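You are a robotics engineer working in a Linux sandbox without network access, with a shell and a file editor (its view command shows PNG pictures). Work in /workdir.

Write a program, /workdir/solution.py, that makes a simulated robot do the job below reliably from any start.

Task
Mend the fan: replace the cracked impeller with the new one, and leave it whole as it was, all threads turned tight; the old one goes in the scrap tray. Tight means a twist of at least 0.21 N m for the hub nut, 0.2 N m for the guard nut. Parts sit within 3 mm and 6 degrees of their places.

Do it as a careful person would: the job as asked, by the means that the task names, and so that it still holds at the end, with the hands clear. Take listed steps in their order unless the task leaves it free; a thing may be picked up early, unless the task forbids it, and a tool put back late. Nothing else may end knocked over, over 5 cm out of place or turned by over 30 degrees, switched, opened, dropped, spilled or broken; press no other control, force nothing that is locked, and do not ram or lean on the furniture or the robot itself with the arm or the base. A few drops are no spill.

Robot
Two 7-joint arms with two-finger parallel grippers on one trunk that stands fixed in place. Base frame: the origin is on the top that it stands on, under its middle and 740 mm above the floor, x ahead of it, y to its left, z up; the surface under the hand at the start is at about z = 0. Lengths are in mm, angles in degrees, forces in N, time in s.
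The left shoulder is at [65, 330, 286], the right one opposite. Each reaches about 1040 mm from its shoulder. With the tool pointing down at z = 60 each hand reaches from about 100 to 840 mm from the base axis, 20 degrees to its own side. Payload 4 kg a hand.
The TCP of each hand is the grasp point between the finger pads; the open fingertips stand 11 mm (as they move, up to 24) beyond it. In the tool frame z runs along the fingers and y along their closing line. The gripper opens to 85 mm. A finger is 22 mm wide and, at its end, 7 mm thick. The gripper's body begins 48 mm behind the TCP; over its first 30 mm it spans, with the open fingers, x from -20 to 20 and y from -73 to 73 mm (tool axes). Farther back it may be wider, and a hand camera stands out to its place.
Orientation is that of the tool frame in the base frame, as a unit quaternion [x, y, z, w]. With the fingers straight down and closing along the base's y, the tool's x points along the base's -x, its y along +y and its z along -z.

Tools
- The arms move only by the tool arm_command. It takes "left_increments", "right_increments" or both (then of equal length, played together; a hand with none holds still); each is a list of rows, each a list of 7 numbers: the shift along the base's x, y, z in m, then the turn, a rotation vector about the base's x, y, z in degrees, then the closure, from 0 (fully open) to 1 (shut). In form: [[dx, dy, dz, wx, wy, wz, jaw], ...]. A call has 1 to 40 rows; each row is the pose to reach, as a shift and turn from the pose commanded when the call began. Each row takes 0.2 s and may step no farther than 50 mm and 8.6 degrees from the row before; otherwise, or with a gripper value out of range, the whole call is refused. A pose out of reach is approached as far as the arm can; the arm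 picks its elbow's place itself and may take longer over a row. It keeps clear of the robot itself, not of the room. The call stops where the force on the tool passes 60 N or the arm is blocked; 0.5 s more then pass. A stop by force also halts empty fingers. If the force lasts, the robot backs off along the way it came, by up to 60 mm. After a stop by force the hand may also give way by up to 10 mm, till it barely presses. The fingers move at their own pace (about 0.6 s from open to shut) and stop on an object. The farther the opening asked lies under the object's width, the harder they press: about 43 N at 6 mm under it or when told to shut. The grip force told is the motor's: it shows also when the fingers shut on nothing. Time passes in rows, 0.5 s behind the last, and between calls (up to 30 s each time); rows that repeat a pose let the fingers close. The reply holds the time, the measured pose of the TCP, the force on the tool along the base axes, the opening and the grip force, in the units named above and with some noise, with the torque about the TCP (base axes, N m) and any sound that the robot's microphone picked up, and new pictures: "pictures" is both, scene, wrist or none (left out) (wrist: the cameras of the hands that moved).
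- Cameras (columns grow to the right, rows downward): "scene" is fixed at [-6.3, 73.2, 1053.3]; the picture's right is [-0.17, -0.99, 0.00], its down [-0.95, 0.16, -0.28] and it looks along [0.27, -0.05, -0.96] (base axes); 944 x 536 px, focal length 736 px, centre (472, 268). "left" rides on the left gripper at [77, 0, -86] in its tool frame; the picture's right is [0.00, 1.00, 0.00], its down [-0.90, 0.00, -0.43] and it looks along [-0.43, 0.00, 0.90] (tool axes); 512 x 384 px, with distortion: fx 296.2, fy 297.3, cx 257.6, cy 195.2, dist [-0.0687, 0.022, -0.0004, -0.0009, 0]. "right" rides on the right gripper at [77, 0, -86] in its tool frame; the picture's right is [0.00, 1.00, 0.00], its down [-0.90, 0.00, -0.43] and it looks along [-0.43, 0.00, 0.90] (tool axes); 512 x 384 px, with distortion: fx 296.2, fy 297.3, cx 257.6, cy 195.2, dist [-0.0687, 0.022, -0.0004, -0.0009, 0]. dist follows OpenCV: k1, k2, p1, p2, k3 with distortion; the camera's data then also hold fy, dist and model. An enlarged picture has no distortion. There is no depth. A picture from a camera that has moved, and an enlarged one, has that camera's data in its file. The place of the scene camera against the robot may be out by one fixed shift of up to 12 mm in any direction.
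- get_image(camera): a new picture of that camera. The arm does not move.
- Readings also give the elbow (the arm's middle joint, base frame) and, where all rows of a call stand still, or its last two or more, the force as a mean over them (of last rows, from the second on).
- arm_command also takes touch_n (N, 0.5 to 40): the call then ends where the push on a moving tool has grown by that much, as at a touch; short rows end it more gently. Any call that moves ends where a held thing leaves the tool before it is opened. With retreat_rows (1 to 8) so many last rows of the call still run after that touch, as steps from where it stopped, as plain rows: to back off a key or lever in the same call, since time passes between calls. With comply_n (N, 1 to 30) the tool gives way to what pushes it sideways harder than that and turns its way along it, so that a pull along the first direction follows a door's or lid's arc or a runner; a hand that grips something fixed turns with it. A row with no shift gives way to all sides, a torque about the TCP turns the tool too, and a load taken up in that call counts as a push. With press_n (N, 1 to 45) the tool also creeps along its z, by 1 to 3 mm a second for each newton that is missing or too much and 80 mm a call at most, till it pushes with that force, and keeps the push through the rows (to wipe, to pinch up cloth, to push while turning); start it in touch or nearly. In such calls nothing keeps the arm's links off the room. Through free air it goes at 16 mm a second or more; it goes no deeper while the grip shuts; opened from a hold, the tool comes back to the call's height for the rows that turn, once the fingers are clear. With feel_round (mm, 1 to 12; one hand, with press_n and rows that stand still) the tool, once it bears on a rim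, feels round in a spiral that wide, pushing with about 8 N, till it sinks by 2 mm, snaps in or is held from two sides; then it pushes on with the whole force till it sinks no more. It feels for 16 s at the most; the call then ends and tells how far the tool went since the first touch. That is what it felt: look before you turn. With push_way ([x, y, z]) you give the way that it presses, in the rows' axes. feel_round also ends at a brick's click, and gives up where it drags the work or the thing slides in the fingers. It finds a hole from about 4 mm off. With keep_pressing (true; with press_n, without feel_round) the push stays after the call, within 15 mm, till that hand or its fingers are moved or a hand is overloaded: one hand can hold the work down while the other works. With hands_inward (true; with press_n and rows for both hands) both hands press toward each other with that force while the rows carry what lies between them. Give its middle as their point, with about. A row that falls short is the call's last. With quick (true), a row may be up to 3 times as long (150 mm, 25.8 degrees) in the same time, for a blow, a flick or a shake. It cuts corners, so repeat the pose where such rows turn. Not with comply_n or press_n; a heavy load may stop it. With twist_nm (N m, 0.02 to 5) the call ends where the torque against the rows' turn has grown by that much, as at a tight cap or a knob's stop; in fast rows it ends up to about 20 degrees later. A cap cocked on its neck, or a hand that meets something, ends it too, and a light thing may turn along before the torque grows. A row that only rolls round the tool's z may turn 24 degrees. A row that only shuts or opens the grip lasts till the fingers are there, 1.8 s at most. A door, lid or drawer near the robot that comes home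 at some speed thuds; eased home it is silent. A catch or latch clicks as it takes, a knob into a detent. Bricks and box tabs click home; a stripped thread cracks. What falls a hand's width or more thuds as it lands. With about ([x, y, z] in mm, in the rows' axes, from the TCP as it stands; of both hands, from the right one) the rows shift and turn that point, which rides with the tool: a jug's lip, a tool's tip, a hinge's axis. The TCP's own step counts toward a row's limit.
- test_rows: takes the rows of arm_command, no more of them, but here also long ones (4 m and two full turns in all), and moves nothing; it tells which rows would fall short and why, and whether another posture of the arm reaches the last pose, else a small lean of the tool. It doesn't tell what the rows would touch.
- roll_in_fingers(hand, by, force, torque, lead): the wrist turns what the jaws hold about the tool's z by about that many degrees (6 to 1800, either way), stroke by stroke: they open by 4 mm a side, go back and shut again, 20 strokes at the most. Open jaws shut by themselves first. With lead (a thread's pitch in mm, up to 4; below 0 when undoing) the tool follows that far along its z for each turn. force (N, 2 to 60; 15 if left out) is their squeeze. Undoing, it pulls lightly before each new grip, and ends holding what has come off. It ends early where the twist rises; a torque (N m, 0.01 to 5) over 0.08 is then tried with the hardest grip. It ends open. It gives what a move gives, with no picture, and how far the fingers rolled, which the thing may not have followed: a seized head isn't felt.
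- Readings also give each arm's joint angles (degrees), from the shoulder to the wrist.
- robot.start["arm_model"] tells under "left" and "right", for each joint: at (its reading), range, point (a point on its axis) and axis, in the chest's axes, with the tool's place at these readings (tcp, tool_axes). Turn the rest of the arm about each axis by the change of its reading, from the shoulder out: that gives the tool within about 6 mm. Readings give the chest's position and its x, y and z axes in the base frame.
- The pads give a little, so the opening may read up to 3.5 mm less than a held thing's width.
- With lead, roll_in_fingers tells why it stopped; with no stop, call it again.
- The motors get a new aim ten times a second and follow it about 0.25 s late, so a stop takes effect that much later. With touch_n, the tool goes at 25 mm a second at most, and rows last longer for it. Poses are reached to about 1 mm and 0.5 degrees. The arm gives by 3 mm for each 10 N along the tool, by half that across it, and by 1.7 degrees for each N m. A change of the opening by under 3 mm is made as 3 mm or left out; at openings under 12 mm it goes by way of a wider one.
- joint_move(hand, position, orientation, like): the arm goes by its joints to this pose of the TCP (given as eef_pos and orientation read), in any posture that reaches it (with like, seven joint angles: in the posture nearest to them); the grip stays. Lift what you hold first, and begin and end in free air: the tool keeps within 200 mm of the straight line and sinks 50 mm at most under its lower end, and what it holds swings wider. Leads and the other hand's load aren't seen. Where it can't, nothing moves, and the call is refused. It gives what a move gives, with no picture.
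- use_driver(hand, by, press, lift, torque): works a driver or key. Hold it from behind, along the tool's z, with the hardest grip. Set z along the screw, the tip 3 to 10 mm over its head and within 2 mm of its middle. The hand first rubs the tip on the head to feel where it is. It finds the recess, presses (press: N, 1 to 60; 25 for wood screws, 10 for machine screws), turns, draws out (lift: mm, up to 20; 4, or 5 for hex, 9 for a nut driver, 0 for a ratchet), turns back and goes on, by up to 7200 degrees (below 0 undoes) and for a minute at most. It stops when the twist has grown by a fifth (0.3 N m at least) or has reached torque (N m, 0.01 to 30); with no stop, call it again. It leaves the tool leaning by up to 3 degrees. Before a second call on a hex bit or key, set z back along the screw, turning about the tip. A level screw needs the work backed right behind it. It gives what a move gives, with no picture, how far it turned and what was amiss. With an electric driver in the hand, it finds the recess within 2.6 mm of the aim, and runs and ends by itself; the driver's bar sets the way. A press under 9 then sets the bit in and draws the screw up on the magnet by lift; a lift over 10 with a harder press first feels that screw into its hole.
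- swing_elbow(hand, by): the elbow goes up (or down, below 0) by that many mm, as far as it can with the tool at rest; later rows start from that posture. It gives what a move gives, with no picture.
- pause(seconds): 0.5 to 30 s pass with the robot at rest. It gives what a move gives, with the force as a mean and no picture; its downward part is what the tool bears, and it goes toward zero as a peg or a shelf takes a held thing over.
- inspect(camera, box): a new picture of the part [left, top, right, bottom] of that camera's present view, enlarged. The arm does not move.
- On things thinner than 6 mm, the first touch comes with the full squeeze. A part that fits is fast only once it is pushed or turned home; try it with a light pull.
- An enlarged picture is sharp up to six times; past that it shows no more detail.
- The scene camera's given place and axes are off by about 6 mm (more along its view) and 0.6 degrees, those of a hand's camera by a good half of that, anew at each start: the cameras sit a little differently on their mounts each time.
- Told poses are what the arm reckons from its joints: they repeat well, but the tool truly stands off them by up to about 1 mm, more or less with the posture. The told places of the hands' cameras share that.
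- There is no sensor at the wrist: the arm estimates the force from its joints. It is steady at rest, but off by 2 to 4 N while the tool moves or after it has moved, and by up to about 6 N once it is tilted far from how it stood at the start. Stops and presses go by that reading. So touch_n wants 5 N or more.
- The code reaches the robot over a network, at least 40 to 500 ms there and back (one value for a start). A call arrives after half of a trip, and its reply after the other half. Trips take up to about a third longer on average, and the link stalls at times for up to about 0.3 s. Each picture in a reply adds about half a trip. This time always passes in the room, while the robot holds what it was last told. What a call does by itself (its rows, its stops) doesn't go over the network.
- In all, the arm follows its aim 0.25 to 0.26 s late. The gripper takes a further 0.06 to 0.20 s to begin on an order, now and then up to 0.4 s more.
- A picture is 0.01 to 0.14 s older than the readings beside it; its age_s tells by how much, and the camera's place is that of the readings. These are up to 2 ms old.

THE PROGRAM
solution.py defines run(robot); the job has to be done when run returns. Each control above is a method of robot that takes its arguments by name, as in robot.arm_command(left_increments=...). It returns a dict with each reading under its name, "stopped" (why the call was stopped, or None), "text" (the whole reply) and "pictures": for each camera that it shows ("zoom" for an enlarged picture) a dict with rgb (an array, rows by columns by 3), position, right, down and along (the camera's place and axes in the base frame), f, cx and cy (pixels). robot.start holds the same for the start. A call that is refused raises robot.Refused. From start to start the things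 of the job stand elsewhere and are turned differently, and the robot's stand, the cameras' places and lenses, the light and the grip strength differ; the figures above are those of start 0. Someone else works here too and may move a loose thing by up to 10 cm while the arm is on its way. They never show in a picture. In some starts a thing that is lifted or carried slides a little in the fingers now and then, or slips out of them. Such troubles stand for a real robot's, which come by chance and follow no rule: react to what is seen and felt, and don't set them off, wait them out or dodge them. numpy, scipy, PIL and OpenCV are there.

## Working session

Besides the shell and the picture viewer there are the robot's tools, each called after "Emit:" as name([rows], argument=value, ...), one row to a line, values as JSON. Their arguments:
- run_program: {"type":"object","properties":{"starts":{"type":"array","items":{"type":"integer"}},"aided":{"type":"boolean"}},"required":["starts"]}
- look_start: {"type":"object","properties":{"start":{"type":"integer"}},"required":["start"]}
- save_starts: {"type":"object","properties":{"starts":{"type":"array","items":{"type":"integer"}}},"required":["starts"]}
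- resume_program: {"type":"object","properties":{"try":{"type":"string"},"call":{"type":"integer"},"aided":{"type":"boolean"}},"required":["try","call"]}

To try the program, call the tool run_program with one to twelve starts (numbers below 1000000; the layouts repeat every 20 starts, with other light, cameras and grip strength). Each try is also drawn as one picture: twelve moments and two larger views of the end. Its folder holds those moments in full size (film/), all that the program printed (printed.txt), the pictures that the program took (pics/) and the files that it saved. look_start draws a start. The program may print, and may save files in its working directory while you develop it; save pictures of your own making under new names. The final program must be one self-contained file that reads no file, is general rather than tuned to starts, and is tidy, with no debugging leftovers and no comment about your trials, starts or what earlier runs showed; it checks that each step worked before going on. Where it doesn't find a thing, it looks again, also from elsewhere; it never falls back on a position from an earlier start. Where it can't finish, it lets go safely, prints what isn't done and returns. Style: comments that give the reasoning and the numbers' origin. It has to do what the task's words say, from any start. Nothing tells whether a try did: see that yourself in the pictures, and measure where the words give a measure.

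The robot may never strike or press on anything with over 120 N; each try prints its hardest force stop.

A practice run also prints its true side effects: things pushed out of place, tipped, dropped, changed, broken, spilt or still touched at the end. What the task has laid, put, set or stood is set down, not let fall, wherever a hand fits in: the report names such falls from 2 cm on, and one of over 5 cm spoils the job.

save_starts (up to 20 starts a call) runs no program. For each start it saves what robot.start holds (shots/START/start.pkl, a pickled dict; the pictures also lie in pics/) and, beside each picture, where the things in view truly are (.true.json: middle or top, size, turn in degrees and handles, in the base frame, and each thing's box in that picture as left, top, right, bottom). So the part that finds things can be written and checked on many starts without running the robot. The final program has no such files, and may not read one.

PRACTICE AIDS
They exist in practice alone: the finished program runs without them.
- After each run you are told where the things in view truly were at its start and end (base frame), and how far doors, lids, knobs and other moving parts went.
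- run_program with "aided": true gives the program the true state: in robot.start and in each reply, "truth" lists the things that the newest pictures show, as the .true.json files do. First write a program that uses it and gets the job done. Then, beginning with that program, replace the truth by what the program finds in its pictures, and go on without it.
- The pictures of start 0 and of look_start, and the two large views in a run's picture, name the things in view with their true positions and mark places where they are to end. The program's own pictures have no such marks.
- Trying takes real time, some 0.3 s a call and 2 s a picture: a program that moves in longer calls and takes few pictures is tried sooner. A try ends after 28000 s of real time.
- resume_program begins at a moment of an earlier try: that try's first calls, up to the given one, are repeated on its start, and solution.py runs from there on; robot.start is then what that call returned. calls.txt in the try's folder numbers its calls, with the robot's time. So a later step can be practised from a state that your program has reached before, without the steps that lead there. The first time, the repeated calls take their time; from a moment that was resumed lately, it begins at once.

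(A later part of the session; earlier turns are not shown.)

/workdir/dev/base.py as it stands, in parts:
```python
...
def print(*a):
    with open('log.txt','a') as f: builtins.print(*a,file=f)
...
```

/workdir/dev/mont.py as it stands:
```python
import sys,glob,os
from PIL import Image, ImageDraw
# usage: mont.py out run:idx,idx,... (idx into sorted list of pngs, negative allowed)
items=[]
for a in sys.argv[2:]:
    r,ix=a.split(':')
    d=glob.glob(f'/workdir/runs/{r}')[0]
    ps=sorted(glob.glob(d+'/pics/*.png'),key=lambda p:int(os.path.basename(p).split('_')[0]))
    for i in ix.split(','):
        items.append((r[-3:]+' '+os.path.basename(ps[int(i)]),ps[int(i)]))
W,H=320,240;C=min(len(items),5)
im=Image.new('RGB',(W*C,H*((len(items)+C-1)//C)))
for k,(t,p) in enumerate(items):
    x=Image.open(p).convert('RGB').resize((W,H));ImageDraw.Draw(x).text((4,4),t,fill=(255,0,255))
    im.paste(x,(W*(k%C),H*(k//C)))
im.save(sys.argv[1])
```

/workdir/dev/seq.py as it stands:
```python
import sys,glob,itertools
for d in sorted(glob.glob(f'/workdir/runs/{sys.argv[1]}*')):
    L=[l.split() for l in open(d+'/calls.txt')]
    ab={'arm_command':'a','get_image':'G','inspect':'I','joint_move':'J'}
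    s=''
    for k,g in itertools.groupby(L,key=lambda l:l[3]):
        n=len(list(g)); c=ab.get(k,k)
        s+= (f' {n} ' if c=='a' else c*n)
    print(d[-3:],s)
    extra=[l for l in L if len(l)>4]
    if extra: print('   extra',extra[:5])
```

View /workdir/tmp/m1.png

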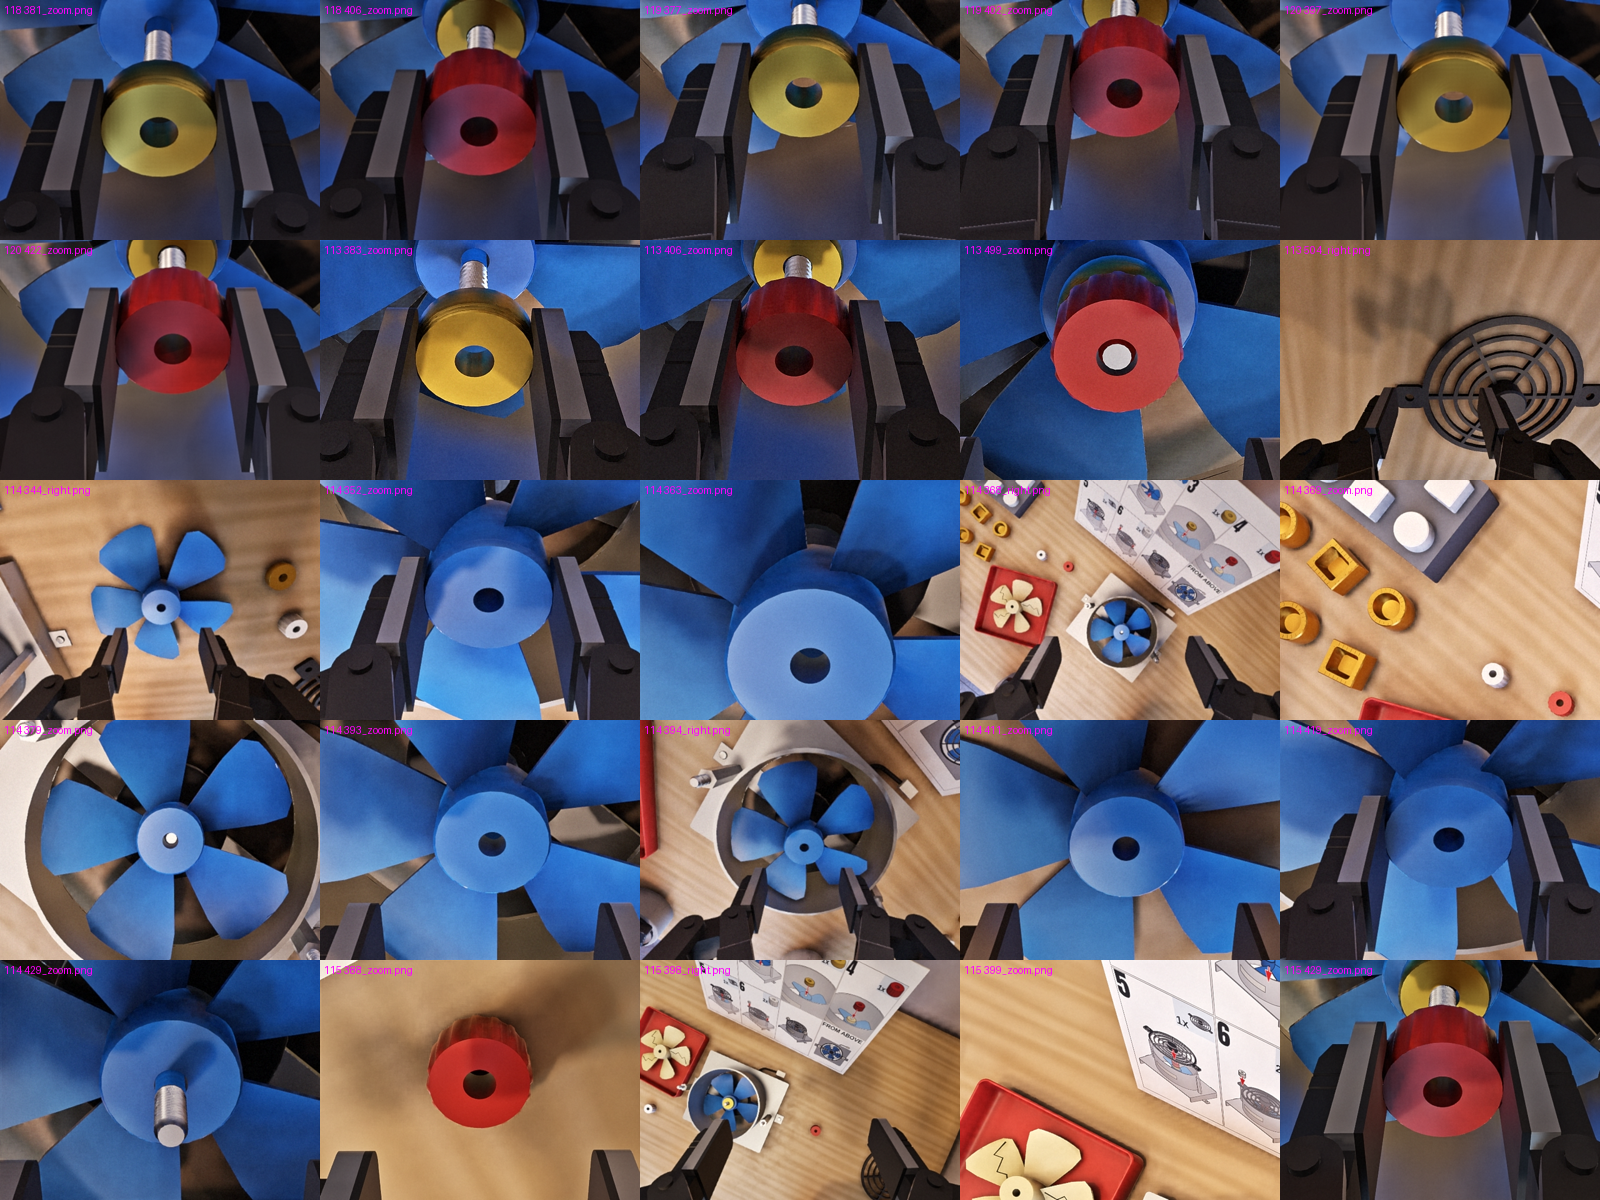

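Emit:
run_program(starts=[124,125,126,127,128,129,130,131,132,133,134,135])

```text
start 124: the program ran to its end; ended at 1424 s after 729 calls; force stops 0; side effects: none; picture: runs/025_start124/film.png
truly, at the start (base frame, mm): new impeller middle [194.0, -154.0, 14.0], turned -158.0 degrees; clamp collar middle [325.0, 80.0, 67.0], turned -90.0 degrees; fan guard middle [325.0, 80.0, 111.0], turned -90.0 degrees; hub nut middle [325.0, 80.0, 79.0], turned -90.0 degrees; guard nut middle [325.0, 180.0, 113.0], turned -90.0 degrees; guard nut middle [325.0, -20.0, 113.0], turned -90.0 degrees; cracked impeller middle [325.0, 78.0, 48.0], turned -90.0 degrees; fan scrap top [345.0, 325.0, 4.0], turned -98.0 degrees; freezer fan leaflet middle [590.0, -41.0, 133.0], turned -81.0 degrees; scrap tray middle [345.0, 325.0, 14.0], turned -98.0 degrees; round punch middle [414.0, 533.0, 21.0], turned -90.0 degrees; square punch middle [476.0, 533.0, 21.0], turned -90.0 degrees; round mould middle [330.0, 518.0, 10.0], turned -78.0 degrees; square punch middle [414.0, 595.0, 21.0], turned -90.0 degrees; round punch middle [476.0, 595.0, 21.0], turned -90.0 degrees
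truly, at the end (base frame, mm): new impeller middle [325.0, 78.0, 48.0], turned -90.0 degrees; clamp collar middle [325.0, 80.0, 67.0], turned -100.0 degrees; fan guard middle [324.0, 81.0, 111.0], turned -90.0 degrees; hub nut middle [325.0, 80.0, 80.0], turned -146.0 degrees; guard nut middle [325.0, 180.0, 113.0], turned -170.0 degrees; guard nut middle [325.0, -20.0, 113.0], turned -164.0 degrees; cracked impeller middle [346.0, 324.0, 18.0], turned -80.0 degrees; fan scrap top [345.0, 325.0, 4.0], turned -98.0 degrees; freezer fan leaflet middle [590.0, -41.0, 133.0], turned -81.0 degrees

start 125: the program ran to its end; ended at 1943 s after 927 calls; force stops 0; side effects: none; picture: runs/025_start125/film.png
truly, at the start (base frame, mm): new impeller middle [384.0, -246.0, 14.0], turned 173.0 degrees; clamp collar middle [325.0, -20.0, 67.0], turned -90.0 degrees; fan guard middle [325.0, -20.0, 111.0], turned -90.0 degrees; hub nut middle [325.0, -20.0, 79.0], turned -90.0 degrees; guard nut middle [325.0, 80.0, 113.0], turned -90.0 degrees; guard nut middle [325.0, -120.0, 113.0], turned -90.0 degrees; cracked impeller middle [325.0, -22.0, 48.0], turned -90.0 degrees; fan scrap top [337.0, 254.0, 4.0], turned -97.0 degrees; scrap tray middle [337.0, 254.0, 14.0], turned -97.0 degrees; freezer fan leaflet middle [621.0, -61.0, 133.0], turned -91.0 degrees
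truly, at the end (base frame, mm): new impeller middle [322.0, -20.0, 48.0], turned -164.0 degrees; clamp collar middle [325.0, -20.0, 67.0], turned -87.0 degrees; fan guard middle [325.0, -19.0, 111.0], turned -90.0 degrees; hub nut middle [325.0, -20.0, 80.0], turned -146.0 degrees; guard nut middle [325.0, 80.0, 113.0], turned -157.0 degrees; guard nut middle [325.0, -120.0, 113.0], turned -30.0 degrees; cracked impeller middle [337.0, 253.0, 18.0], turned -74.0 degrees; fan scrap top [337.0, 254.0, 4.0], turned -97.0 degrees; square mould middle [250.0, 573.0, 10.0], turned -84.0 degrees

start 126: the program ran to its end; ended at 1242 s after 682 calls; force stops 0; side effects: none; picture: runs/025_start126/film.png
truly, at the start (base frame, mm): new impeller middle [199.0, -261.0, 14.0], turned -86.0 degrees; clamp collar middle [325.0, -20.0, 67.0], turned -90.0 degrees; fan guard middle [325.0, -20.0, 111.0], turned -90.0 degrees; hub nut middle [325.0, -20.0, 79.0], turned -90.0 degrees; guard nut middle [325.0, 80.0, 113.0], turned -90.0 degrees; guard nut middle [325.0, -120.0, 113.0], turned -90.0 degrees; cracked impeller middle [325.0, -22.0, 48.0], turned -90.0 degrees; fan scrap top [263.0, 273.0, 4.0], turned -90.0 degrees; freezer fan leaflet middle [579.0, 32.0, 133.0], turned -90.0 degrees; scrap tray middle [263.0, 273.0, 14.0], turned -90.0 degrees; round punch middle [414.0, 433.0, 21.0], turned -90.0 degrees; square punch middle [476.0, 433.0, 21.0], turned -90.0 degrees; round mould middle [330.0, 418.0, 10.0], turned -78.0 degrees; square mould middle [250.0, 417.0, 10.0], turned -78.0 degrees
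truly, at the end (base frame, mm): new impeller middle [327.0, -20.0, 48.0], turned -19.0 degrees; clamp collar middle [325.0, -19.0, 67.0], turned -89.0 degrees; fan guard middle [325.0, -20.0, 111.0], turned -90.0 degrees; hub nut middle [325.0, -20.0, 80.0], turned -145.0 degrees; guard nut middle [325.0, 80.0, 113.0], turned 179.0 degrees; guard nut middle [325.0, -120.0, 113.0], turned -173.0 degrees; cracked impeller middle [265.0, 272.0, 18.0], turned -88.0 degrees; fan scrap top [263.0, 273.0, 4.0], turned -90.0 degrees; freezer fan leaflet middle [579.0, 32.0, 133.0], turned -90.0 degrees

start 127: the program ran to its end; ended at 1201 s after 691 calls; force stops 0; side effects: none; picture: runs/025_start127/film.png
truly, at the start (base frame, mm): new impeller middle [279.0, -301.0, 14.0], turned 28.0 degrees; clamp collar middle [275.0, 30.0, 67.0], turned -90.0 degrees; fan guard middle [275.0, 30.0, 111.0], turned -90.0 degrees; hub nut middle [275.0, 30.0, 79.0], turned -90.0 degrees; guard nut middle [275.0, 130.0, 113.0], turned -90.0 degrees; guard nut middle [275.0, -70.0, 113.0], turned -90.0 degrees; cracked impeller middle [275.0, 28.0, 48.0], turned -90.0 degrees; fan scrap top [246.0, 303.0, 4.0], turned -99.0 degrees; freezer fan leaflet middle [533.0, 41.0, 133.0], turned -86.0 degrees; scrap tray middle [246.0, 303.0, 14.0], turned -99.0 degrees
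truly, at the end (base frame, mm): new impeller middle [276.0, 32.0, 48.0], turned 54.0 degrees; clamp collar middle [275.0, 30.0, 67.0], turned -77.0 degrees; fan guard middle [274.0, 30.0, 111.0], turned -90.0 degrees; hub nut middle [275.0, 30.0, 80.0], turned -156.0 degrees; guard nut middle [275.0, 130.0, 113.0], turned 175.0 degrees; guard nut middle [275.0, -70.0, 113.0], turned -162.0 degrees; cracked impeller middle [245.0, 300.0, 18.0], turned -76.0 degrees; fan scrap top [246.0, 303.0, 4.0], turned -99.0 degrees; freezer fan leaflet middle [533.0, 41.0, 133.0], turned -86.0 degrees; square mould middle [200.0, 623.0, 10.0], turned -84.0 degrees; round mould middle [200.0, 545.0, 10.0], turned -99.0 degrees; thumb nut middle [195.0, 718.0, 8.0], turned -90.0 degrees; round mould middle [280.0, 623.0, 10.0], turned -84.0 degrees

start 128: the program ran to its end; ended at 1313 s after 680 calls; force stops 0; side effects: none; picture: runs/025_start128/film.png
truly, at the start (base frame, mm): new impeller middle [209.0, -372.0, 14.0], turned -96.0 degrees; clamp collar middle [325.0, -70.0, 67.0], turned -90.0 degrees; fan guard middle [325.0, -70.0, 111.0], turned -90.0 degrees; hub nut middle [325.0, -70.0, 79.0], turned -90.0 degrees; guard nut middle [325.0, 30.0, 113.0], turned -90.0 degrees; guard nut middle [325.0, -170.0, 113.0], turned -90.0 degrees; cracked impeller middle [325.0, -72.0, 48.0], turned -90.0 degrees; fan scrap top [279.0, 194.0, 4.0], turned -83.0 degrees; freezer fan leaflet middle [582.0, 2.0, 133.0], turned -97.0 degrees; scrap tray middle [279.0, 194.0, 14.0], turned -83.0 degrees; round punch middle [414.0, 383.0, 21.0], turned -90.0 degrees; square punch middle [476.0, 383.0, 21.0], turned -90.0 degrees; round mould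 middle [330.0, 368.0, 10.0], turned -78.0 degrees; square punch middle [414.0, 445.0, 21.0], turned -90.0 degrees; round punch middle [476.0, 445.0, 21.0], turned -90.0 degrees; square mould middle [250.0, 367.0, 10.0], turned -78.0 degrees
truly, at the end (base frame, mm): new impeller middle [328.0, -70.0, 48.0], turned -17.0 degrees; clamp collar middle [325.0, -69.0, 67.0], turned -91.0 degrees; fan guard middle [326.0, -71.0, 111.0], turned -90.0 degrees; hub nut middle [325.0, -70.0, 80.0], turned -151.0 degrees; guard nut middle [325.0, 30.0, 113.0], turned -167.0 degrees; guard nut middle [325.0, -170.0, 113.0], turned -168.0 degrees; cracked impeller middle [281.0, 195.0, 18.0], turned -67.0 degrees; fan scrap top [279.0, 194.0, 4.0], turned -83.0 degrees; freezer fan leaflet middle [582.0, 2.0, 133.0], turned -97.0 degrees; thumb nut middle [245.0, 618.0, 8.0], turned -90.0 degrees

start 129: the program ran to its end; ended at 1302 s after 666 calls; force stops 0; side effects: none; picture: runs/025_start129/film.png
truly, at the start (base frame, mm): new impeller middle [159.0, -589.0, 14.0], turned -45.0 degrees; clamp collar middle [325.0, -320.0, 67.0], turned -90.0 degrees; fan guard middle [325.0, -320.0, 111.0], turned -90.0 degrees; hub nut middle [325.0, -320.0, 79.0], turned -90.0 degrees; guard nut middle [325.0, -220.0, 113.0], turned -90.0 degrees; guard nut middle [325.0, -420.0, 113.0], turned -90.0 degrees; cracked impeller middle [325.0, -322.0, 48.0], turned -90.0 degrees; fan scrap top [443.0, -46.0, 4.0], turned -94.0 degrees; freezer fan leaflet middle [585.0, -425.0, 133.0], turned -90.0 degrees; scrap tray middle [443.0, -46.0, 14.0], turned -94.0 degrees; square punch middle [476.0, 133.0, 21.0], turned -90.0 degrees; round punch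 middle [414.0, 133.0, 21.0], turned -90.0 degrees; round punch middle [476.0, 195.0, 21.0], turned -90.0 degrees; square punch middle [414.0, 195.0, 21.0], turned -90.0 degrees; round mould middle [330.0, 118.0, 10.0], turned -78.0 degrees; square mould middle [330.0, 195.0, 10.0], turned -99.0 degrees
truly, at the end (base frame, mm): new impeller middle [327.0, -318.0, 48.0], turned 53.0 degrees; clamp collar middle [325.0, -320.0, 67.0], turned -90.0 degrees; fan guard middle [325.0, -320.0, 111.0], turned -90.0 degrees; hub nut middle [325.0, -320.0, 80.0], turned -151.0 degrees; guard nut middle [325.0, -220.0, 113.0], turned -170.0 degrees; guard nut middle [325.0, -420.0, 113.0], turned -170.0 degrees; cracked impeller middle [446.0, -46.0, 18.0], turned -56.0 degrees; fan scrap top [443.0, -46.0, 4.0], turned -94.0 degrees; freezer fan leaflet middle [585.0, -425.0, 133.0], turned -90.0 degrees

start 130: the program ran to its end; ended at 1277 s after 671 calls; force stops 0; side effects: none; picture: runs/025_start130/film.png
truly, at the start (base frame, mm): new impeller middle [282.0, -257.0, 14.0], turned 119.0 degrees; clamp collar middle [325.0, -20.0, 67.0], turned -90.0 degrees; fan guard middle [325.0, -20.0, 111.0], turned -90.0 degrees; hub nut middle [325.0, -20.0, 79.0], turned -90.0 degrees; guard nut middle [325.0, 80.0, 113.0], turned -90.0 degrees; guard nut middle [325.0, -120.0, 113.0], turned -90.0 degrees; cracked impeller middle [325.0, -22.0, 48.0], turned -90.0 degrees; fan scrap top [296.0, 241.0, 4.0], turned -86.0 degrees; scrap tray middle [296.0, 241.0, 14.0], turned -86.0 degrees; freezer fan leaflet middle [613.0, -99.0, 133.0], turned -87.0 degrees; round punch middle [414.0, 433.0, 21.0], turned -90.0 degrees; square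 punch middle [476.0, 433.0, 21.0], turned -90.0 degrees; round mould middle [330.0, 418.0, 10.0], turned -78.0 degrees; square mould middle [250.0, 417.0, 10.0], turned -78.0 degrees; square punch middle [414.0, 495.0, 21.0], turned -90.0 degrees; round punch middle [476.0, 495.0, 21.0], turned -90.0 degrees
truly, at the end (base frame, mm): new impeller middle [324.0, -18.0, 48.0], turned 125.0 degrees; clamp collar middle [326.0, -20.0, 67.0], turned -89.0 degrees; fan guard middle [325.0, -20.0, 111.0], turned -89.0 degrees; hub nut middle [325.0, -20.0, 80.0], turned 124.0 degrees; guard nut middle [325.0, 80.0, 113.0], turned 179.0 degrees; guard nut middle [325.0, -120.0, 113.0], turned -174.0 degrees; cracked impeller middle [296.0, 239.0, 18.0], turned -71.0 degrees; fan scrap top [296.0, 241.0, 4.0], turned -86.0 degrees; square mould middle [250.0, 573.0, 10.0], turned -84.0 degrees; freezer fan leaflet middle [613.0, -99.0, 133.0], turned -87.0 degrees

start 131: the program ran to its end; ended at 1316 s after 680 calls; force stops 0; side effects: none; picture: runs/025_start131/film.png
truly, at the start (base frame, mm): new impeller middle [290.0, -351.0, 14.0], turned 91.0 degrees; clamp collar middle [275.0, -70.0, 67.0], turned -90.0 degrees; fan guard middle [275.0, -70.0, 111.0], turned -90.0 degrees; hub nut middle [275.0, -70.0, 79.0], turned -90.0 degrees; guard nut middle [275.0, 30.0, 113.0], turned -90.0 degrees; guard nut middle [275.0, -170.0, 113.0], turned -90.0 degrees; cracked impeller middle [275.0, -72.0, 48.0], turned -90.0 degrees; fan scrap top [336.0, 218.0, 4.0], turned -93.0 degrees; scrap tray middle [336.0, 218.0, 14.0], turned -93.0 degrees; freezer fan leaflet middle [573.0, -69.0, 133.0], turned -90.0 degrees; round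 punch middle [364.0, 383.0, 21.0], turned -90.0 degrees; square punch middle [426.0, 383.0, 21.0], turned -90.0 degrees
truly, at the end (base frame, mm): new impeller middle [274.0, -68.0, 48.0], turned 126.0 degrees; clamp collar middle [275.0, -69.0, 67.0], turned -87.0 degrees; fan guard middle [275.0, -71.0, 111.0], turned -90.0 degrees; hub nut middle [275.0, -70.0, 80.0], turned -146.0 degrees; guard nut middle [275.0, 30.0, 113.0], turned -168.0 degrees; guard nut middle [275.0, -170.0, 113.0], turned -172.0 degrees; cracked impeller middle [335.0, 215.0, 18.0], turned -96.0 degrees; fan scrap top [336.0, 218.0, 4.0], turned -93.0 degrees; freezer fan leaflet middle [573.0, -69.0, 133.0], turned -90.0 degrees; thumb nut middle [195.0, 618.0, 8.0], turned -90.0 degrees; square mould middle [199.0, 523.0, 10.0], turned -84.0 degrees

start 132: the program ran to its end; ended at 1219 s after 679 calls; force stops 0; side effects: none; picture: runs/025_start132/film.png
truly, at the start (base frame, mm): new impeller middle [282.0, -397.0, 14.0], turned -65.0 degrees; clamp collar middle [325.0, -120.0, 67.0], turned -90.0 degrees; fan guard middle [325.0, -120.0, 111.0], turned -90.0 degrees; hub nut middle [325.0, -120.0, 79.0], turned -90.0 degrees; guard nut middle [325.0, -20.0, 113.0], turned -90.0 degrees; guard nut middle [325.0, -220.0, 113.0], turned -90.0 degrees; cracked impeller middle [325.0, -122.0, 48.0], turned -90.0 degrees; fan scrap top [213.0, 131.0, 4.0], turned -72.0 degrees; freezer fan leaflet middle [608.0, -169.0, 133.0], turned -95.0 degrees; square punch middle [476.0, 333.0, 21.0], turned -90.0 degrees; round punch middle [414.0, 333.0, 21.0], turned -90.0 degrees; round punch middle [476.0, 395.0, 21.0], turned -90.0 degrees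; round mould middle [330.0, 318.0, 10.0], turned -78.0 degrees; square punch middle [414.0, 395.0, 21.0], turned -90.0 degrees; scrap tray middle [213.0, 131.0, 14.0], turned -72.0 degrees
truly, at the end (base frame, mm): new impeller middle [327.0, -120.0, 48.0], turned -17.0 degrees; fan guard middle [324.0, -119.0, 111.0], turned -90.0 degrees; guard nut middle [325.0, -20.0, 113.0], turned -159.0 degrees; guard nut middle [325.0, -220.0, 113.0], turned -157.0 degrees; cracked impeller middle [212.0, 129.0, 18.0], turned -57.0 degrees; fan scrap top [213.0, 131.0, 4.0], turned -72.0 degrees; freezer fan leaflet middle [608.0, -169.0, 133.0], turned -95.0 degrees

start 133: the program ran to its end; ended at 1229 s after 678 calls; force stops 0; side effects: none; picture: runs/025_start133/film.png
truly, at the start (base frame, mm): new impeller middle [67.0, -749.0, 14.0], turned 30.0 degrees; clamp collar middle [275.0, -570.0, 67.0], turned -90.0 degrees; fan guard middle [275.0, -570.0, 111.0], turned -90.0 degrees; hub nut middle [275.0, -570.0, 79.0], turned -90.0 degrees; guard nut middle [275.0, -470.0, 113.0], turned -90.0 degrees; guard nut middle [275.0, -670.0, 113.0], turned -90.0 degrees; cracked impeller middle [275.0, -572.0, 48.0], turned -90.0 degrees; fan scrap top [294.0, -315.0, 4.0], turned -83.0 degrees; freezer fan leaflet middle [542.0, -664.0, 133.0], turned -99.0 degrees; square punch middle [426.0, 7.0, 21.0], turned -90.0 degrees; round punch middle [426.0, -55.0, 21.0], turned -90.0 degrees; round punch middle [364.0, 7.0, 21.0], turned -90.0 degrees; square punch middle [364.0, -55.0, 21.0], turned -90.0 degrees; square punch middle [426.0, -117.0, 21.0], turned -90.0 degrees; round punch middle [364.0, -117.0, 21.0], turned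 -90.0 degrees; ravioli press leaflet middle [579.0, 250.0, 133.0], turned -90.0 degrees
truly, at the end (base frame, mm): new impeller middle [276.0, -568.0, 48.0], turned 53.0 degrees; clamp collar middle [274.0, -570.0, 67.0], turned -93.0 degrees; fan guard middle [275.0, -570.0, 111.0], turned -90.0 degrees; hub nut middle [275.0, -570.0, 80.0], turned -153.0 degrees; guard nut middle [275.0, -470.0, 113.0], turned -176.0 degrees; guard nut middle [275.0, -670.0, 113.0], turned -161.0 degrees; cracked impeller middle [297.0, -317.0, 18.0], turned -39.0 degrees; fan scrap top [294.0, -315.0, 4.0], turned -83.0 degrees; freezer fan leaflet middle [542.0, -664.0, 133.0], turned -99.0 degrees

start 134: the program ran to its end; ended at 1547 s after 739 calls; force stops 0; side effects: none; picture: runs/025_start134/film.png
truly, at the start (base frame, mm): new impeller middle [363.0, -375.0, 14.0], turned 22.0 degrees; clamp collar middle [325.0, -120.0, 67.0], turned -90.0 degrees; fan guard middle [325.0, -120.0, 111.0], turned -90.0 degrees; hub nut middle [325.0, -120.0, 79.0], turned -90.0 degrees; guard nut middle [325.0, -20.0, 113.0], turned -90.0 degrees; guard nut middle [325.0, -220.0, 113.0], turned -90.0 degrees; cracked impeller middle [325.0, -122.0, 48.0], turned -90.0 degrees; fan scrap top [189.0, 146.0, 4.0], turned -67.0 degrees; freezer fan leaflet middle [570.0, -41.0, 133.0], turned -92.0 degrees; square punch middle [476.0, 333.0, 21.0], turned -90.0 degrees; round punch middle [414.0, 333.0, 21.0], turned -90.0 degrees
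truly, at the end (base frame, mm): new impeller middle [326.0, -118.0, 48.0], turned 54.0 degrees; clamp collar middle [325.0, -119.0, 67.0], turned -100.0 degrees; fan guard middle [324.0, -120.0, 111.0], turned -90.0 degrees; hub nut middle [325.0, -120.0, 80.0], turned -26.0 degrees; guard nut middle [325.0, -20.0, 113.0], turned -169.0 degrees; guard nut middle [325.0, -220.0, 113.0], turned -156.0 degrees; cracked impeller middle [190.0, 145.0, 18.0], turned -57.0 degrees; fan scrap top [189.0, 146.0, 4.0], turned -67.0 degrees; freezer fan leaflet middle [570.0, -41.0, 133.0], turned -92.0 degrees

start 135: the program ran to its end; ended at 1377 s after 697 calls; force stops 0; side effects: none; picture: runs/025_start135/film.png
truly, at the start (base frame, mm): new impeller middle [302.0, -253.0, 14.0], turned 86.0 degrees; clamp collar middle [325.0, -20.0, 67.0], turned -90.0 degrees; fan guard middle [325.0, -20.0, 111.0], turned -90.0 degrees; hub nut middle [325.0, -20.0, 79.0], turned -90.0 degrees; guard nut middle [325.0, 80.0, 113.0], turned -90.0 degrees; guard nut middle [325.0, -120.0, 113.0], turned -90.0 degrees; cracked impeller middle [325.0, -22.0, 48.0], turned -90.0 degrees; fan scrap top [367.0, 221.0, 4.0], turned -94.0 degrees; freezer fan leaflet middle [613.0, -53.0, 133.0], turned -93.0 degrees; scrap tray middle [367.0, 221.0, 14.0], turned -94.0 degrees
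truly, at the end (base frame, mm): new impeller middle [324.0, -18.0, 48.0], turned 126.0 degrees; clamp collar middle [325.0, -20.0, 67.0], turned -87.0 degrees; fan guard middle [325.0, -21.0, 111.0], turned -90.0 degrees; guard nut middle [325.0, 80.0, 113.0], turned 178.0 degrees; guard nut middle [325.0, -120.0, 113.0], turned -167.0 degrees; cracked impeller middle [366.0, 218.0, 18.0], turned -78.0 degrees; fan scrap top [367.0, 221.0, 4.0], turned -94.0 degrees; thumb nut middle [245.0, 668.0, 8.0], turned -90.0 degrees; freezer fan leaflet middle [613.0, -53.0, 133.0], turned -93.0 degrees; square mould middle [249.0, 573.0, 10.0], turned -84.0 degrees
```

```bash
cd /workdir; for d in runs/025_*; do echo "$d printed: [$(cat $d/printed.txt)]"; done; python3 dev/seq.py 025 | sed 's/.*JGJGJGGJ/ /' | cat -n
```

```text
runs/025_start124 printed: []
runs/025_start125 printed: []
runs/025_start126 printed: []
runs/025_start127 printed: []
runs/025_start128 printed: []
runs/025_start129 printed: []
runs/025_start130 printed: []
runs/025_start131 printed: []
runs/025_start132 printed: []
runs/025_start133 printed: []
runs/025_start134 printed: []
runs/025_start135 printed: []
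     1	  2 I 63 I 60 G 19 I 68 I 13 JGIIIIIIIIIJIJIJIJIJIJ 3 I 17 JGJ 3 IG 14 I 3 JGJ 2 J 2 IG 8 JJ 1 I 11 IG 1 J 2 J 2 I 6 I 7 I 4 I 8 I 85 I 4 G 8 G 8 G 3 I 8 I 88 I 3 I 8 I 94 I 2 JIIG 1 
     2	  2 I 63 J 2 I 63 G 18 J 2 I 65 I 17 JGJ 3 IG 15 I 3 JGJ 2 IG 6 I 9 IG 4 I 7 I 8 I 4 I 6 I 92 I 4 G 6 G 9 G 3 I 6 I 8 I 65 I 7 I 8 I 106 I 3 I 11 JGIIIIIIIIIJIJIJIJIJIJ 2 JJJ 2 I 1 JJ 2 JJJ 3 I 9 JJ 2 JJJJJ 7 JJJJ 2 JGIIIIIIIIIJIJIJIJIJIJ 3 I 9 JJJJJ 7 JJJJ 2 I 8 I 88 I 2 JIIG 1 
     3	  2 I 62 J 2 I 63 G 18 I 60 J 2 I 15 JGJ 3 IG 14 I 3 JGJ 2 J 2 IG 7 JJJ 1 I 12 IG 1 JJ 2 J 2 I 7 I 11 I 4 I 8 I 93 I 4 G 6 G 11 G 3 I 8 I 79 I 3 I 8 I 83 I 2 JIIG 1 
     4	  2 I 64 J 2 I 63 G 18 I 67 J 2 I 16 JGJ 3 IG 16 I 3 JGJ 3 IG 6 I 9 IG 4 I 8 I 9 I 4 I 8 I 82 I 4 G 9 JGJIJIJIJIJIJ 2 G 8 G 7 G 3 I 6 I 78 I 3 I 8 I 85 I 2 JIIG 1 
     5	  2 I 61 J 2 I 62 G 20 I 63 J 2 I 15 JGJ 3 IG 13 I 3 JGJ 2 J 2 IG 8 JJJ 1 I 8 IG 1 JJ 3 I 7 I 9 I 3 J 2 I 8 I 80 I 4 G 8 G 9 G 3 I 8 I 89 I 3 I 6 I 88 I 2 JIIG 1 
     6	  2 I 65 J 2 I 56 G 16 I 66 J 2 I 19 JGJ 3 IG 15 I 3 JGJ 2 IG 6 I 9 IG 4 I 8 I 11 I 4 I 8 I 81 I 4 G 8 G 9 G 2 J 2 I 8 I 80 I 3 I 6 I 86 I 2 JIIG 1 
     7	  2 I 60 J 2 I 63 G 20 I 66 I 15 JGJ 3 IG 14 I 3 JGJ 3 IG 8 I 11 IG 4 I 8 I 10 I 4 I 8 I 86 I 4 G 6 G 9 G 3 I 7 I 86 I 3 I 8 I 81 I 2 JIIG 1 
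     8	  2 I 66 J 2 I 65 G 20 I 62 I 17 JGJ 3 IG 16 I 3 JGJ 3 IG 8 I 8 IG 4 I 6 I 7 I 4 I 6 I 91 I 3 J 2 G 8 G 9 G 2 J 2 I 7 I 87 I 3 I 8 I 80 I 2 JIIG 1 
     9	  2 I 65 J 2 I 67 G 18 I 65 I 17 JGJ 3 IG 14 I 3 JGJ 3 IG 8 I 9 IG 4 I 8 I 7 I 3 J 2 I 8 I 82 I 3 J 2 G 8 G 7 G 2 J 2 I 8 I 84 I 3 I 8 I 85 I 2 JIIG 1 
    10	  2 I 62 I 64 J 2 G 18 I 66 I 19 JGJ 3 IG 16 I 3 JGJ 2 IG 7 I 9 IG 4 I 8 I 7 I 4 I 7 I 74 I 4 G 8 G 10 G 2 J 2 I 6 I 86 I 2 J 2 I 6 I 97 I 2 JIIG 1 
    11	  2 I 69 J 2 I 57 G 18 I 63 I 15 JGJ 3 IG 14 I 3 JGJ 2 IG 8 I 9 IG 4 I 8 JGIIIIIIIIIJIJIJIJIJIJ 2 I 10 JGIIIIIIIIIJIJIJIJIJIJ 2 I 8 I 9 I 4 I 7 I 83 I 4 G 6 G 8 G 2 J 2 I 8 I 80 I 2 J 2 I 8 I 93 I 2 JIIG 1 
    12	  2 I 61 I 64 G 20 I 64 I 17 JGJ 3 IG 14 I 3 JGJ 2 I 3 JGIIIIIIIIIJIJIJIJIJIJ 2 J 2 IG 8 JJ 1 I 7 IG 1 J 3 I 6 I 9 I 4 I 8 I 88 I 3 J 2 G 8 G 7 G 3 I 7 I 84 I 3 I 8 I 80 I 2 JIIG 1 
```

```bash
cd /workdir; python3 dev/mont.py tmp/m1.png 025_start125:39,40,41,42,43,44,45,46,47,48,63,64,80,81,82 025_start134:31,32,47,48,63
```

```text
(no output)
```

View /workdir/tmp/m1.png

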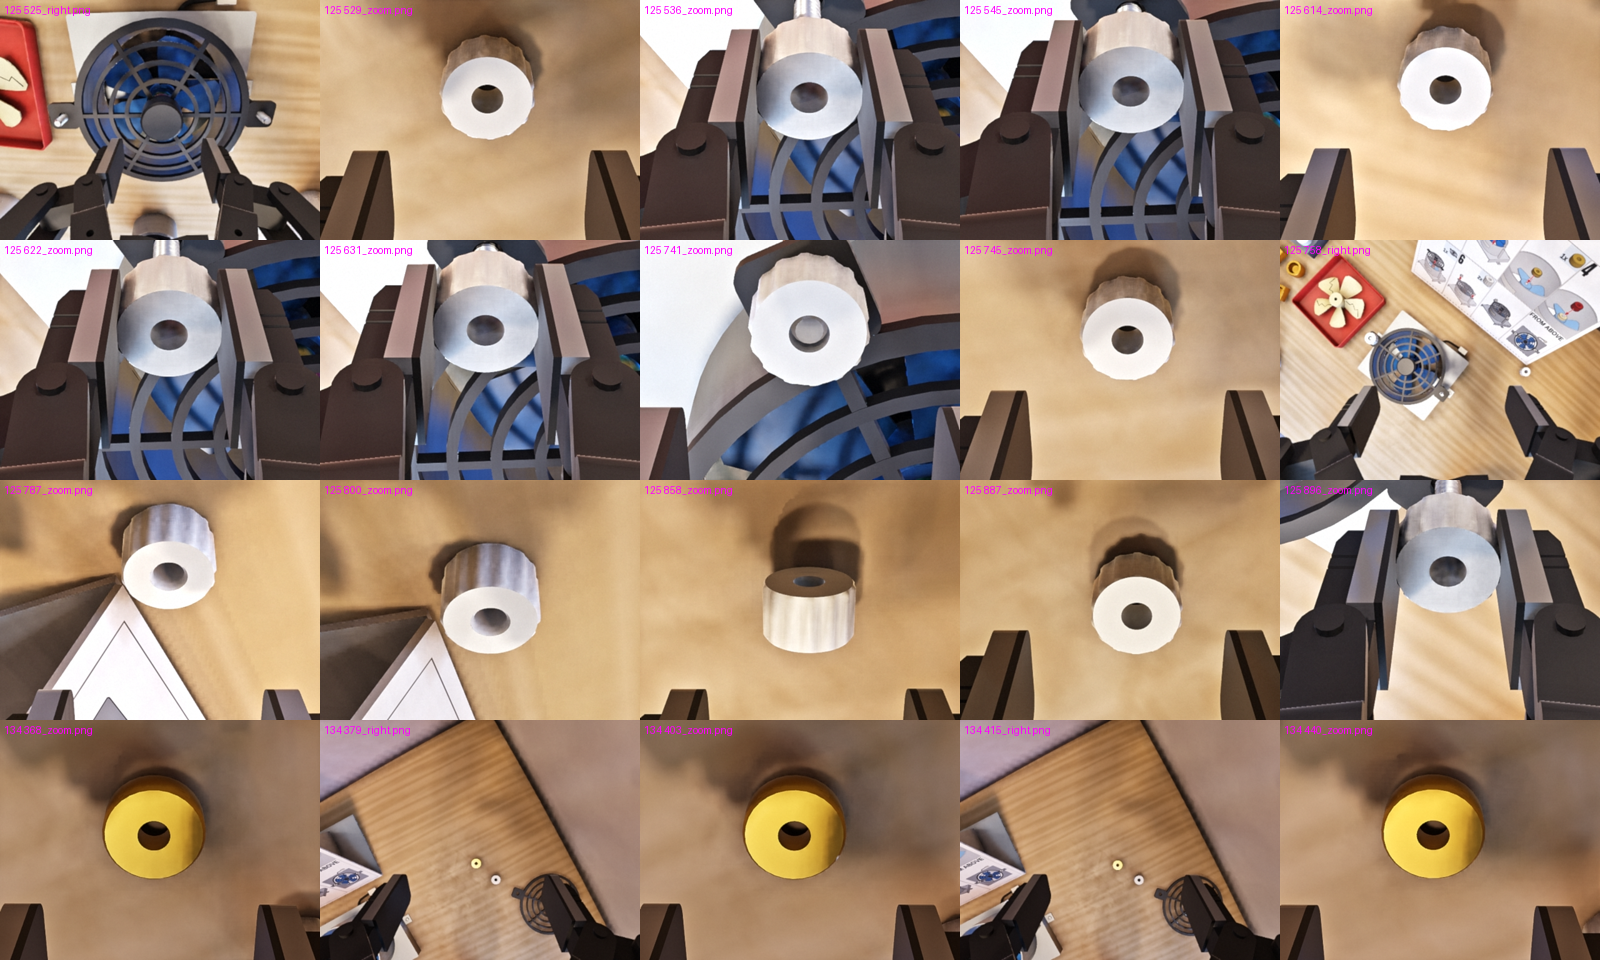

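```bash
cd /workdir; cp solution.py tmp/final_v1.py; cat dev/build.sh; cat dev/tail.py; cat dev/lg.sh; cat dev/sum.sh; python3 - <<'EOF'
import itertools
for r in ('025_start134','024_start115','025_start124','025_start127'):
    L=[l.split() for l in open(f'/workdir/runs/{r}/calls.txt')]
    for i in range(30,len(L)-3):
        if L[i][3]=='joint_move' and L[i+1][3]=='get_image' and (L[i+2][3]=='inspect' or (L[i+2][3]=='joint_move' and L[i+3][3]=='inspect')):
            print(r,' | '.join(f'{l[0]} {l[1]} {l[3][:3]}' for l in L[i-12:i+1]))
EOF
```

```text
#!/bin/bash
cd /workdir; cat src/*.py dev/tail.py "$@" > solution.py; python3 -m py_compile solution.py; date


# ======== DEV LOGGING ========
import builtins as _b, pickle as _pk, traceback as _tb, time as _time
def LOG(*a):
    with open('log.txt','a') as f: _b.print(*a,file=f)
np.set_printoptions(precision=2,suppress=True,linewidth=200)
class _R:
    def __init__(s,r): s._r=r; s.start=r.start; s.Refused=r.Refused; s.n=0; s.side='right'
    def __getattr__(s,name):
        fn=getattr(s._r,name)
        def call(**kw):
            try: l=fn(**kw)
            except s.Refused as e:
                LOG('REFUSED',name,e); raise
            s.n+=1
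            if name in('get_image','inspect'):
                for k,p in l['pictures'].items():
                    p['id']=s.n
                    d=dict(p); d['rgb']=cv2.imencode('.png',np.asarray(p['rgb'],np.uint8))[1]; _pk.dump(d,open(f'v{s.n:04d}.pkl','wb'))
                LOG(f'#{s.n} {name} {kw}')
                for t in l.get('truth',[]):
                    if any(w in t['name'] for w in('nut','collar','impeller','guard','tray')):
                        k=(t['name'],tuple(t['centre']),t['yaw'],t['tilt'])
                        if k not in _seen: _seen.add(k); LOG('   TRUE',*k)
                return l
            side=kw.get('hand') or ('left' if 'left_increments' in kw else 'right'); g=lambda k:l[side+'_'+k]
            e=(Rot.from_quat(g('orientation'))*Rot.from_quat([0,1,0,0]).inv()).as_euler('xyz',degrees=True)
            extra=[x for x in l['text'].split('\n') if not x.startswith(('left','right','chest','clock','stopped'))]
            f=lambda v:' '.join(str(x) for x in v)
            who='/'.join(x.name for x in _tb.extract_stack()[-7:-1] if x.name not in('play','follow','w','run','_run','<lambda>'))
            LOG(f"#{s.n} {who} t{l['clock']} p[{f(g('eef_pos'))}] e[{f(np.round(e,2))}] F[{f(g('ft_force'))}] Tz {g('ft_torque')[2]} w{g('width')} g{g('finger_force')} q[{f(int(x) for x in g('joint angles'))}]",('STOP '+l['stopped'][:200]) if l['stopped'] else '',('EXTRA '+str(extra)) if extra else '')
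            return l
        return call
_seen=set()
def _short(x):
    if isinstance(x,View): return f"v{x.picture.get('id')}"
    if isinstance(x,Part): return f'{x.name}<{x.state.name} {x.foot.round(1)}{"" if x.upright else x.axis}>'
    if isinstance(x,Kind): return f'K{x.height}'
    if isinstance(x,Fit): return f'Fit({x.middle} t{x.turn:.2f} s{x.scale:.3f} sh{x.share:.2f})'
    if isinstance(x,(list,tuple)): return '['+', '.join(_short(y) for y in x)+']'
    if isinstance(x,float): return f'{x:.2f}'
    if type(x).__name__ in('Job','Hand','Bench','Hold'): return ''
    if isinstance(x,np.ndarray) and x.ndim==2: return str(x[len(x)//2])
    return str(x)[:160]
def _trace(owner,name,enter=False):
    get=(lambda:owner[name]) if isinstance(owner,dict) else (lambda:getattr(owner,name))
    try: fn=get()
    except (KeyError,AttributeError): return
    def w(*a,**k):
        if enter: LOG('>>',name,_short(a))
        try: r=fn(*a,**k)
        except Exception as e:
            LOG('  !!',name,type(e).__name__,e); raise
        if not enter or r is not None: LOG('  ==',name,_short(a),'->',_short(r))
        return r
    if isinstance(owner,dict): owner[name]=w
    else: setattr(owner,name,w)
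for _n in('find_round','find_guard','blade_turn','spot_tray','spot_new_impeller','fit_pose','shows_underside','choose_grip'): _trace(globals(),_n)
_trace(Bench,'route')
for _n in list(vars(Job)):
    if callable(vars(Job)[_n]) and not _n.startswith('__') and not isinstance(vars(Job)[_n],staticmethod) and _n not in('close_view','step','regrip'): _trace(Job,_n,True)
_run=run
def run(robot):
    try: _run(_R(robot))
    except Exception: LOG(_tb.format_exc()); raise
#!/bin/bash
# lg.sh run from to : compact log between call numbers
awk -v a=$2 -v b=$3 '/^#/{n=substr($1,2)+0} n>=a&&n<=b' /workdir/runs/$1/log.txt | sed -E 's#^(\#[0-9]+) ([a-z_<>]+/)*([a-z_]+/[a-z_]+) #\1 \3 #; s/ +/ /g; s/EXTRA \[.(hardest|stops so).*//' | cut -c1-${4:-200}
#!/bin/bash
# sum.sh RUNPREFIX : the steps of each try
for f in /workdir/runs/$1*/log.txt; do echo "== $f"; grep -E "^>> (take_off|put_on|scrap|search)|!! (take_off|put_on|scrap|search)|== is_tight|== (slip_on|screw_on|grip).*False|REFUSED|^DROP|leant|Error|AUDIT" $f | sed -E 's/\[, /[/; s/  == is_tight \[\] -> //; s/^#([0-9]+).*EXTRA \[.([^'"'"']*).*/#\1 \2/; s/>> (take_off|put_on) \[([a-z ]+)<(FITTED|LAID).*/\1:\2/; s/take_off:/-/; s/put_on:/+/; s/  == (slip_on|screw_on|grip).*/\1=NO/; s/  !! [a-z_]+ /!/; s/([0-9]{2})\.[0-9]?/\1/g; s/ +/ /g' | cut -c1-90 | tr '\n' '|'; echo; done
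025_start134 319 693.9 arm | 320 695.5 arm | 321 696.8 arm | 322 697.2 ins | 323 698.7 arm | 324 701.0 arm | 325 703.0 arm | 326 704.8 arm | 327 706.3 arm | 328 707.7 arm | 329 711.2 arm | 330 712.6 arm | 331 715.4 joi
025_start134 354 770.6 arm | 355 771.0 ins | 356 772.5 arm | 357 773.6 arm | 358 774.6 arm | 359 776.9 arm | 360 778.4 arm | 361 780.3 arm | 362 781.8 arm | 363 783.2 arm | 364 785.9 arm | 365 787.2 arm | 366 789.8 joi
024_start115 338 662.8 arm | 339 664.7 arm | 340 666.3 arm | 341 667.2 arm | 342 667.5 ins | 343 668.7 arm | 344 670.9 arm | 345 672.2 arm | 346 673.6 arm | 347 675.7 arm | 348 678.6 arm | 349 679.9 arm | 350 682.7 joi
025_start124 251 541.4 arm | 252 542.4 arm | 253 544.6 arm | 254 545.5 arm | 255 546.7 arm | 256 547.7 arm | 257 549.0 arm | 258 550.7 arm | 259 552.1 arm | 260 553.6 arm | 261 556.7 arm | 262 558.1 arm | 263 561.0 joi
025_start127 451 794.7 arm | 452 795.8 arm | 453 795.9 get | 454 796.9 arm | 455 797.7 arm | 456 799.6 arm | 457 801.2 arm | 458 803.1 arm | 459 804.7 arm | 460 805.8 arm | 461 808.0 arm | 462 809.1 arm | 463 811.7 joi
```

```bash
cd /workdir; cat > solution.py <<'EOF'
def run(robot):
    print(robot.start["text"])
    for t in robot.start.get("truth", []):
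        print(t)
EOF
```

```text
(no output)
```

Emit:
resume_program(try="025_start134", call=326)

```text
start 134: the program ran to its end; ended at 705 s after 0 calls; force stops 0; side effects: none; picture: runs/026_start134/film.png
truly, at the start (base frame, mm): new impeller middle [363.0, -375.0, 14.0], turned 22.0 degrees; clamp collar middle [325.0, -120.0, 67.0], turned -90.0 degrees; fan guard middle [325.0, -120.0, 111.0], turned -90.0 degrees; hub nut middle [325.0, -120.0, 79.0], turned -90.0 degrees; guard nut middle [325.0, -20.0, 113.0], turned -90.0 degrees; guard nut middle [325.0, -220.0, 113.0], turned -90.0 degrees; cracked impeller middle [325.0, -122.0, 48.0], turned -90.0 degrees; fan scrap top [189.0, 146.0, 4.0], turned -67.0 degrees; freezer fan leaflet middle [570.0, -41.0, 133.0], turned -92.0 degrees; square punch middle [476.0, 333.0, 21.0], turned -90.0 degrees; round punch middle [414.0, 333.0, 21.0], turned -90.0 degrees
truly, at the end (base frame, mm): new impeller middle [326.0, -118.0, 48.0], turned 54.0 degrees; clamp collar middle [369.0, -494.0, 5.0], turned -165.0 degrees; fan guard middle [165.0, -621.0, 11.0], turned -138.0 degrees; guard nut middle [364.0, 100.0, 8.0], turned -121.0 degrees; guard nut middle [305.0, -520.0, 8.0], turned 140.0 degrees; cracked impeller middle [190.0, 145.0, 18.0], turned -57.0 degrees; fan scrap top [189.0, 146.0, 4.0], turned -67.0 degrees
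clock: 704.8
left_eef_pos: [169.5, 630.2, 440.0]
left_orientation: [0.906, -0.424, -0.001, -0.001]
left_ft_force: [0.6, -0.2, 0.3]
left_ft_torque: [-0.04, 0.2, -0.05]
left_width: 85.1
left_finger_force: 0.0
left_joint angles: [-61.0, 0.8, 9.4, 81.3, -0.1, 97.8, 120.5]
left_elbow: [59.1, 338.9, 707.2]
right_eef_pos: [365.4, -501.8, 149.3]
right_orientation: [0.967, -0.256, 0.0, 0.0]
right_ft_force: [-0.3, 0.2, -1.8]
right_ft_torque: [0.29, -0.16, -0.06]
right_width: 0.0
right_finger_force: 29.6
right_joint angles: [-16.3, 18.4, 16.8, 118.3, -7.6, 44.3, 8.1]
right_elbow: [188.0, -373.2, 684.0]
right joints allow a turn about the tool's z of: [250.0, -250.0]
chest position: [-0.1, -0.1, 285.8]
chest axes: [[1.0, 0.0, 0.0], [0.0, 1.0, 0.0], [0.0, 0.0, 1.0]]
stopped in row 6 (right hand): the held thing left the tool; the commanded pose is now the measured one
```

```bash
cd /workdir; dev/build.sh
```

```text
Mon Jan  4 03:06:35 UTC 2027
```

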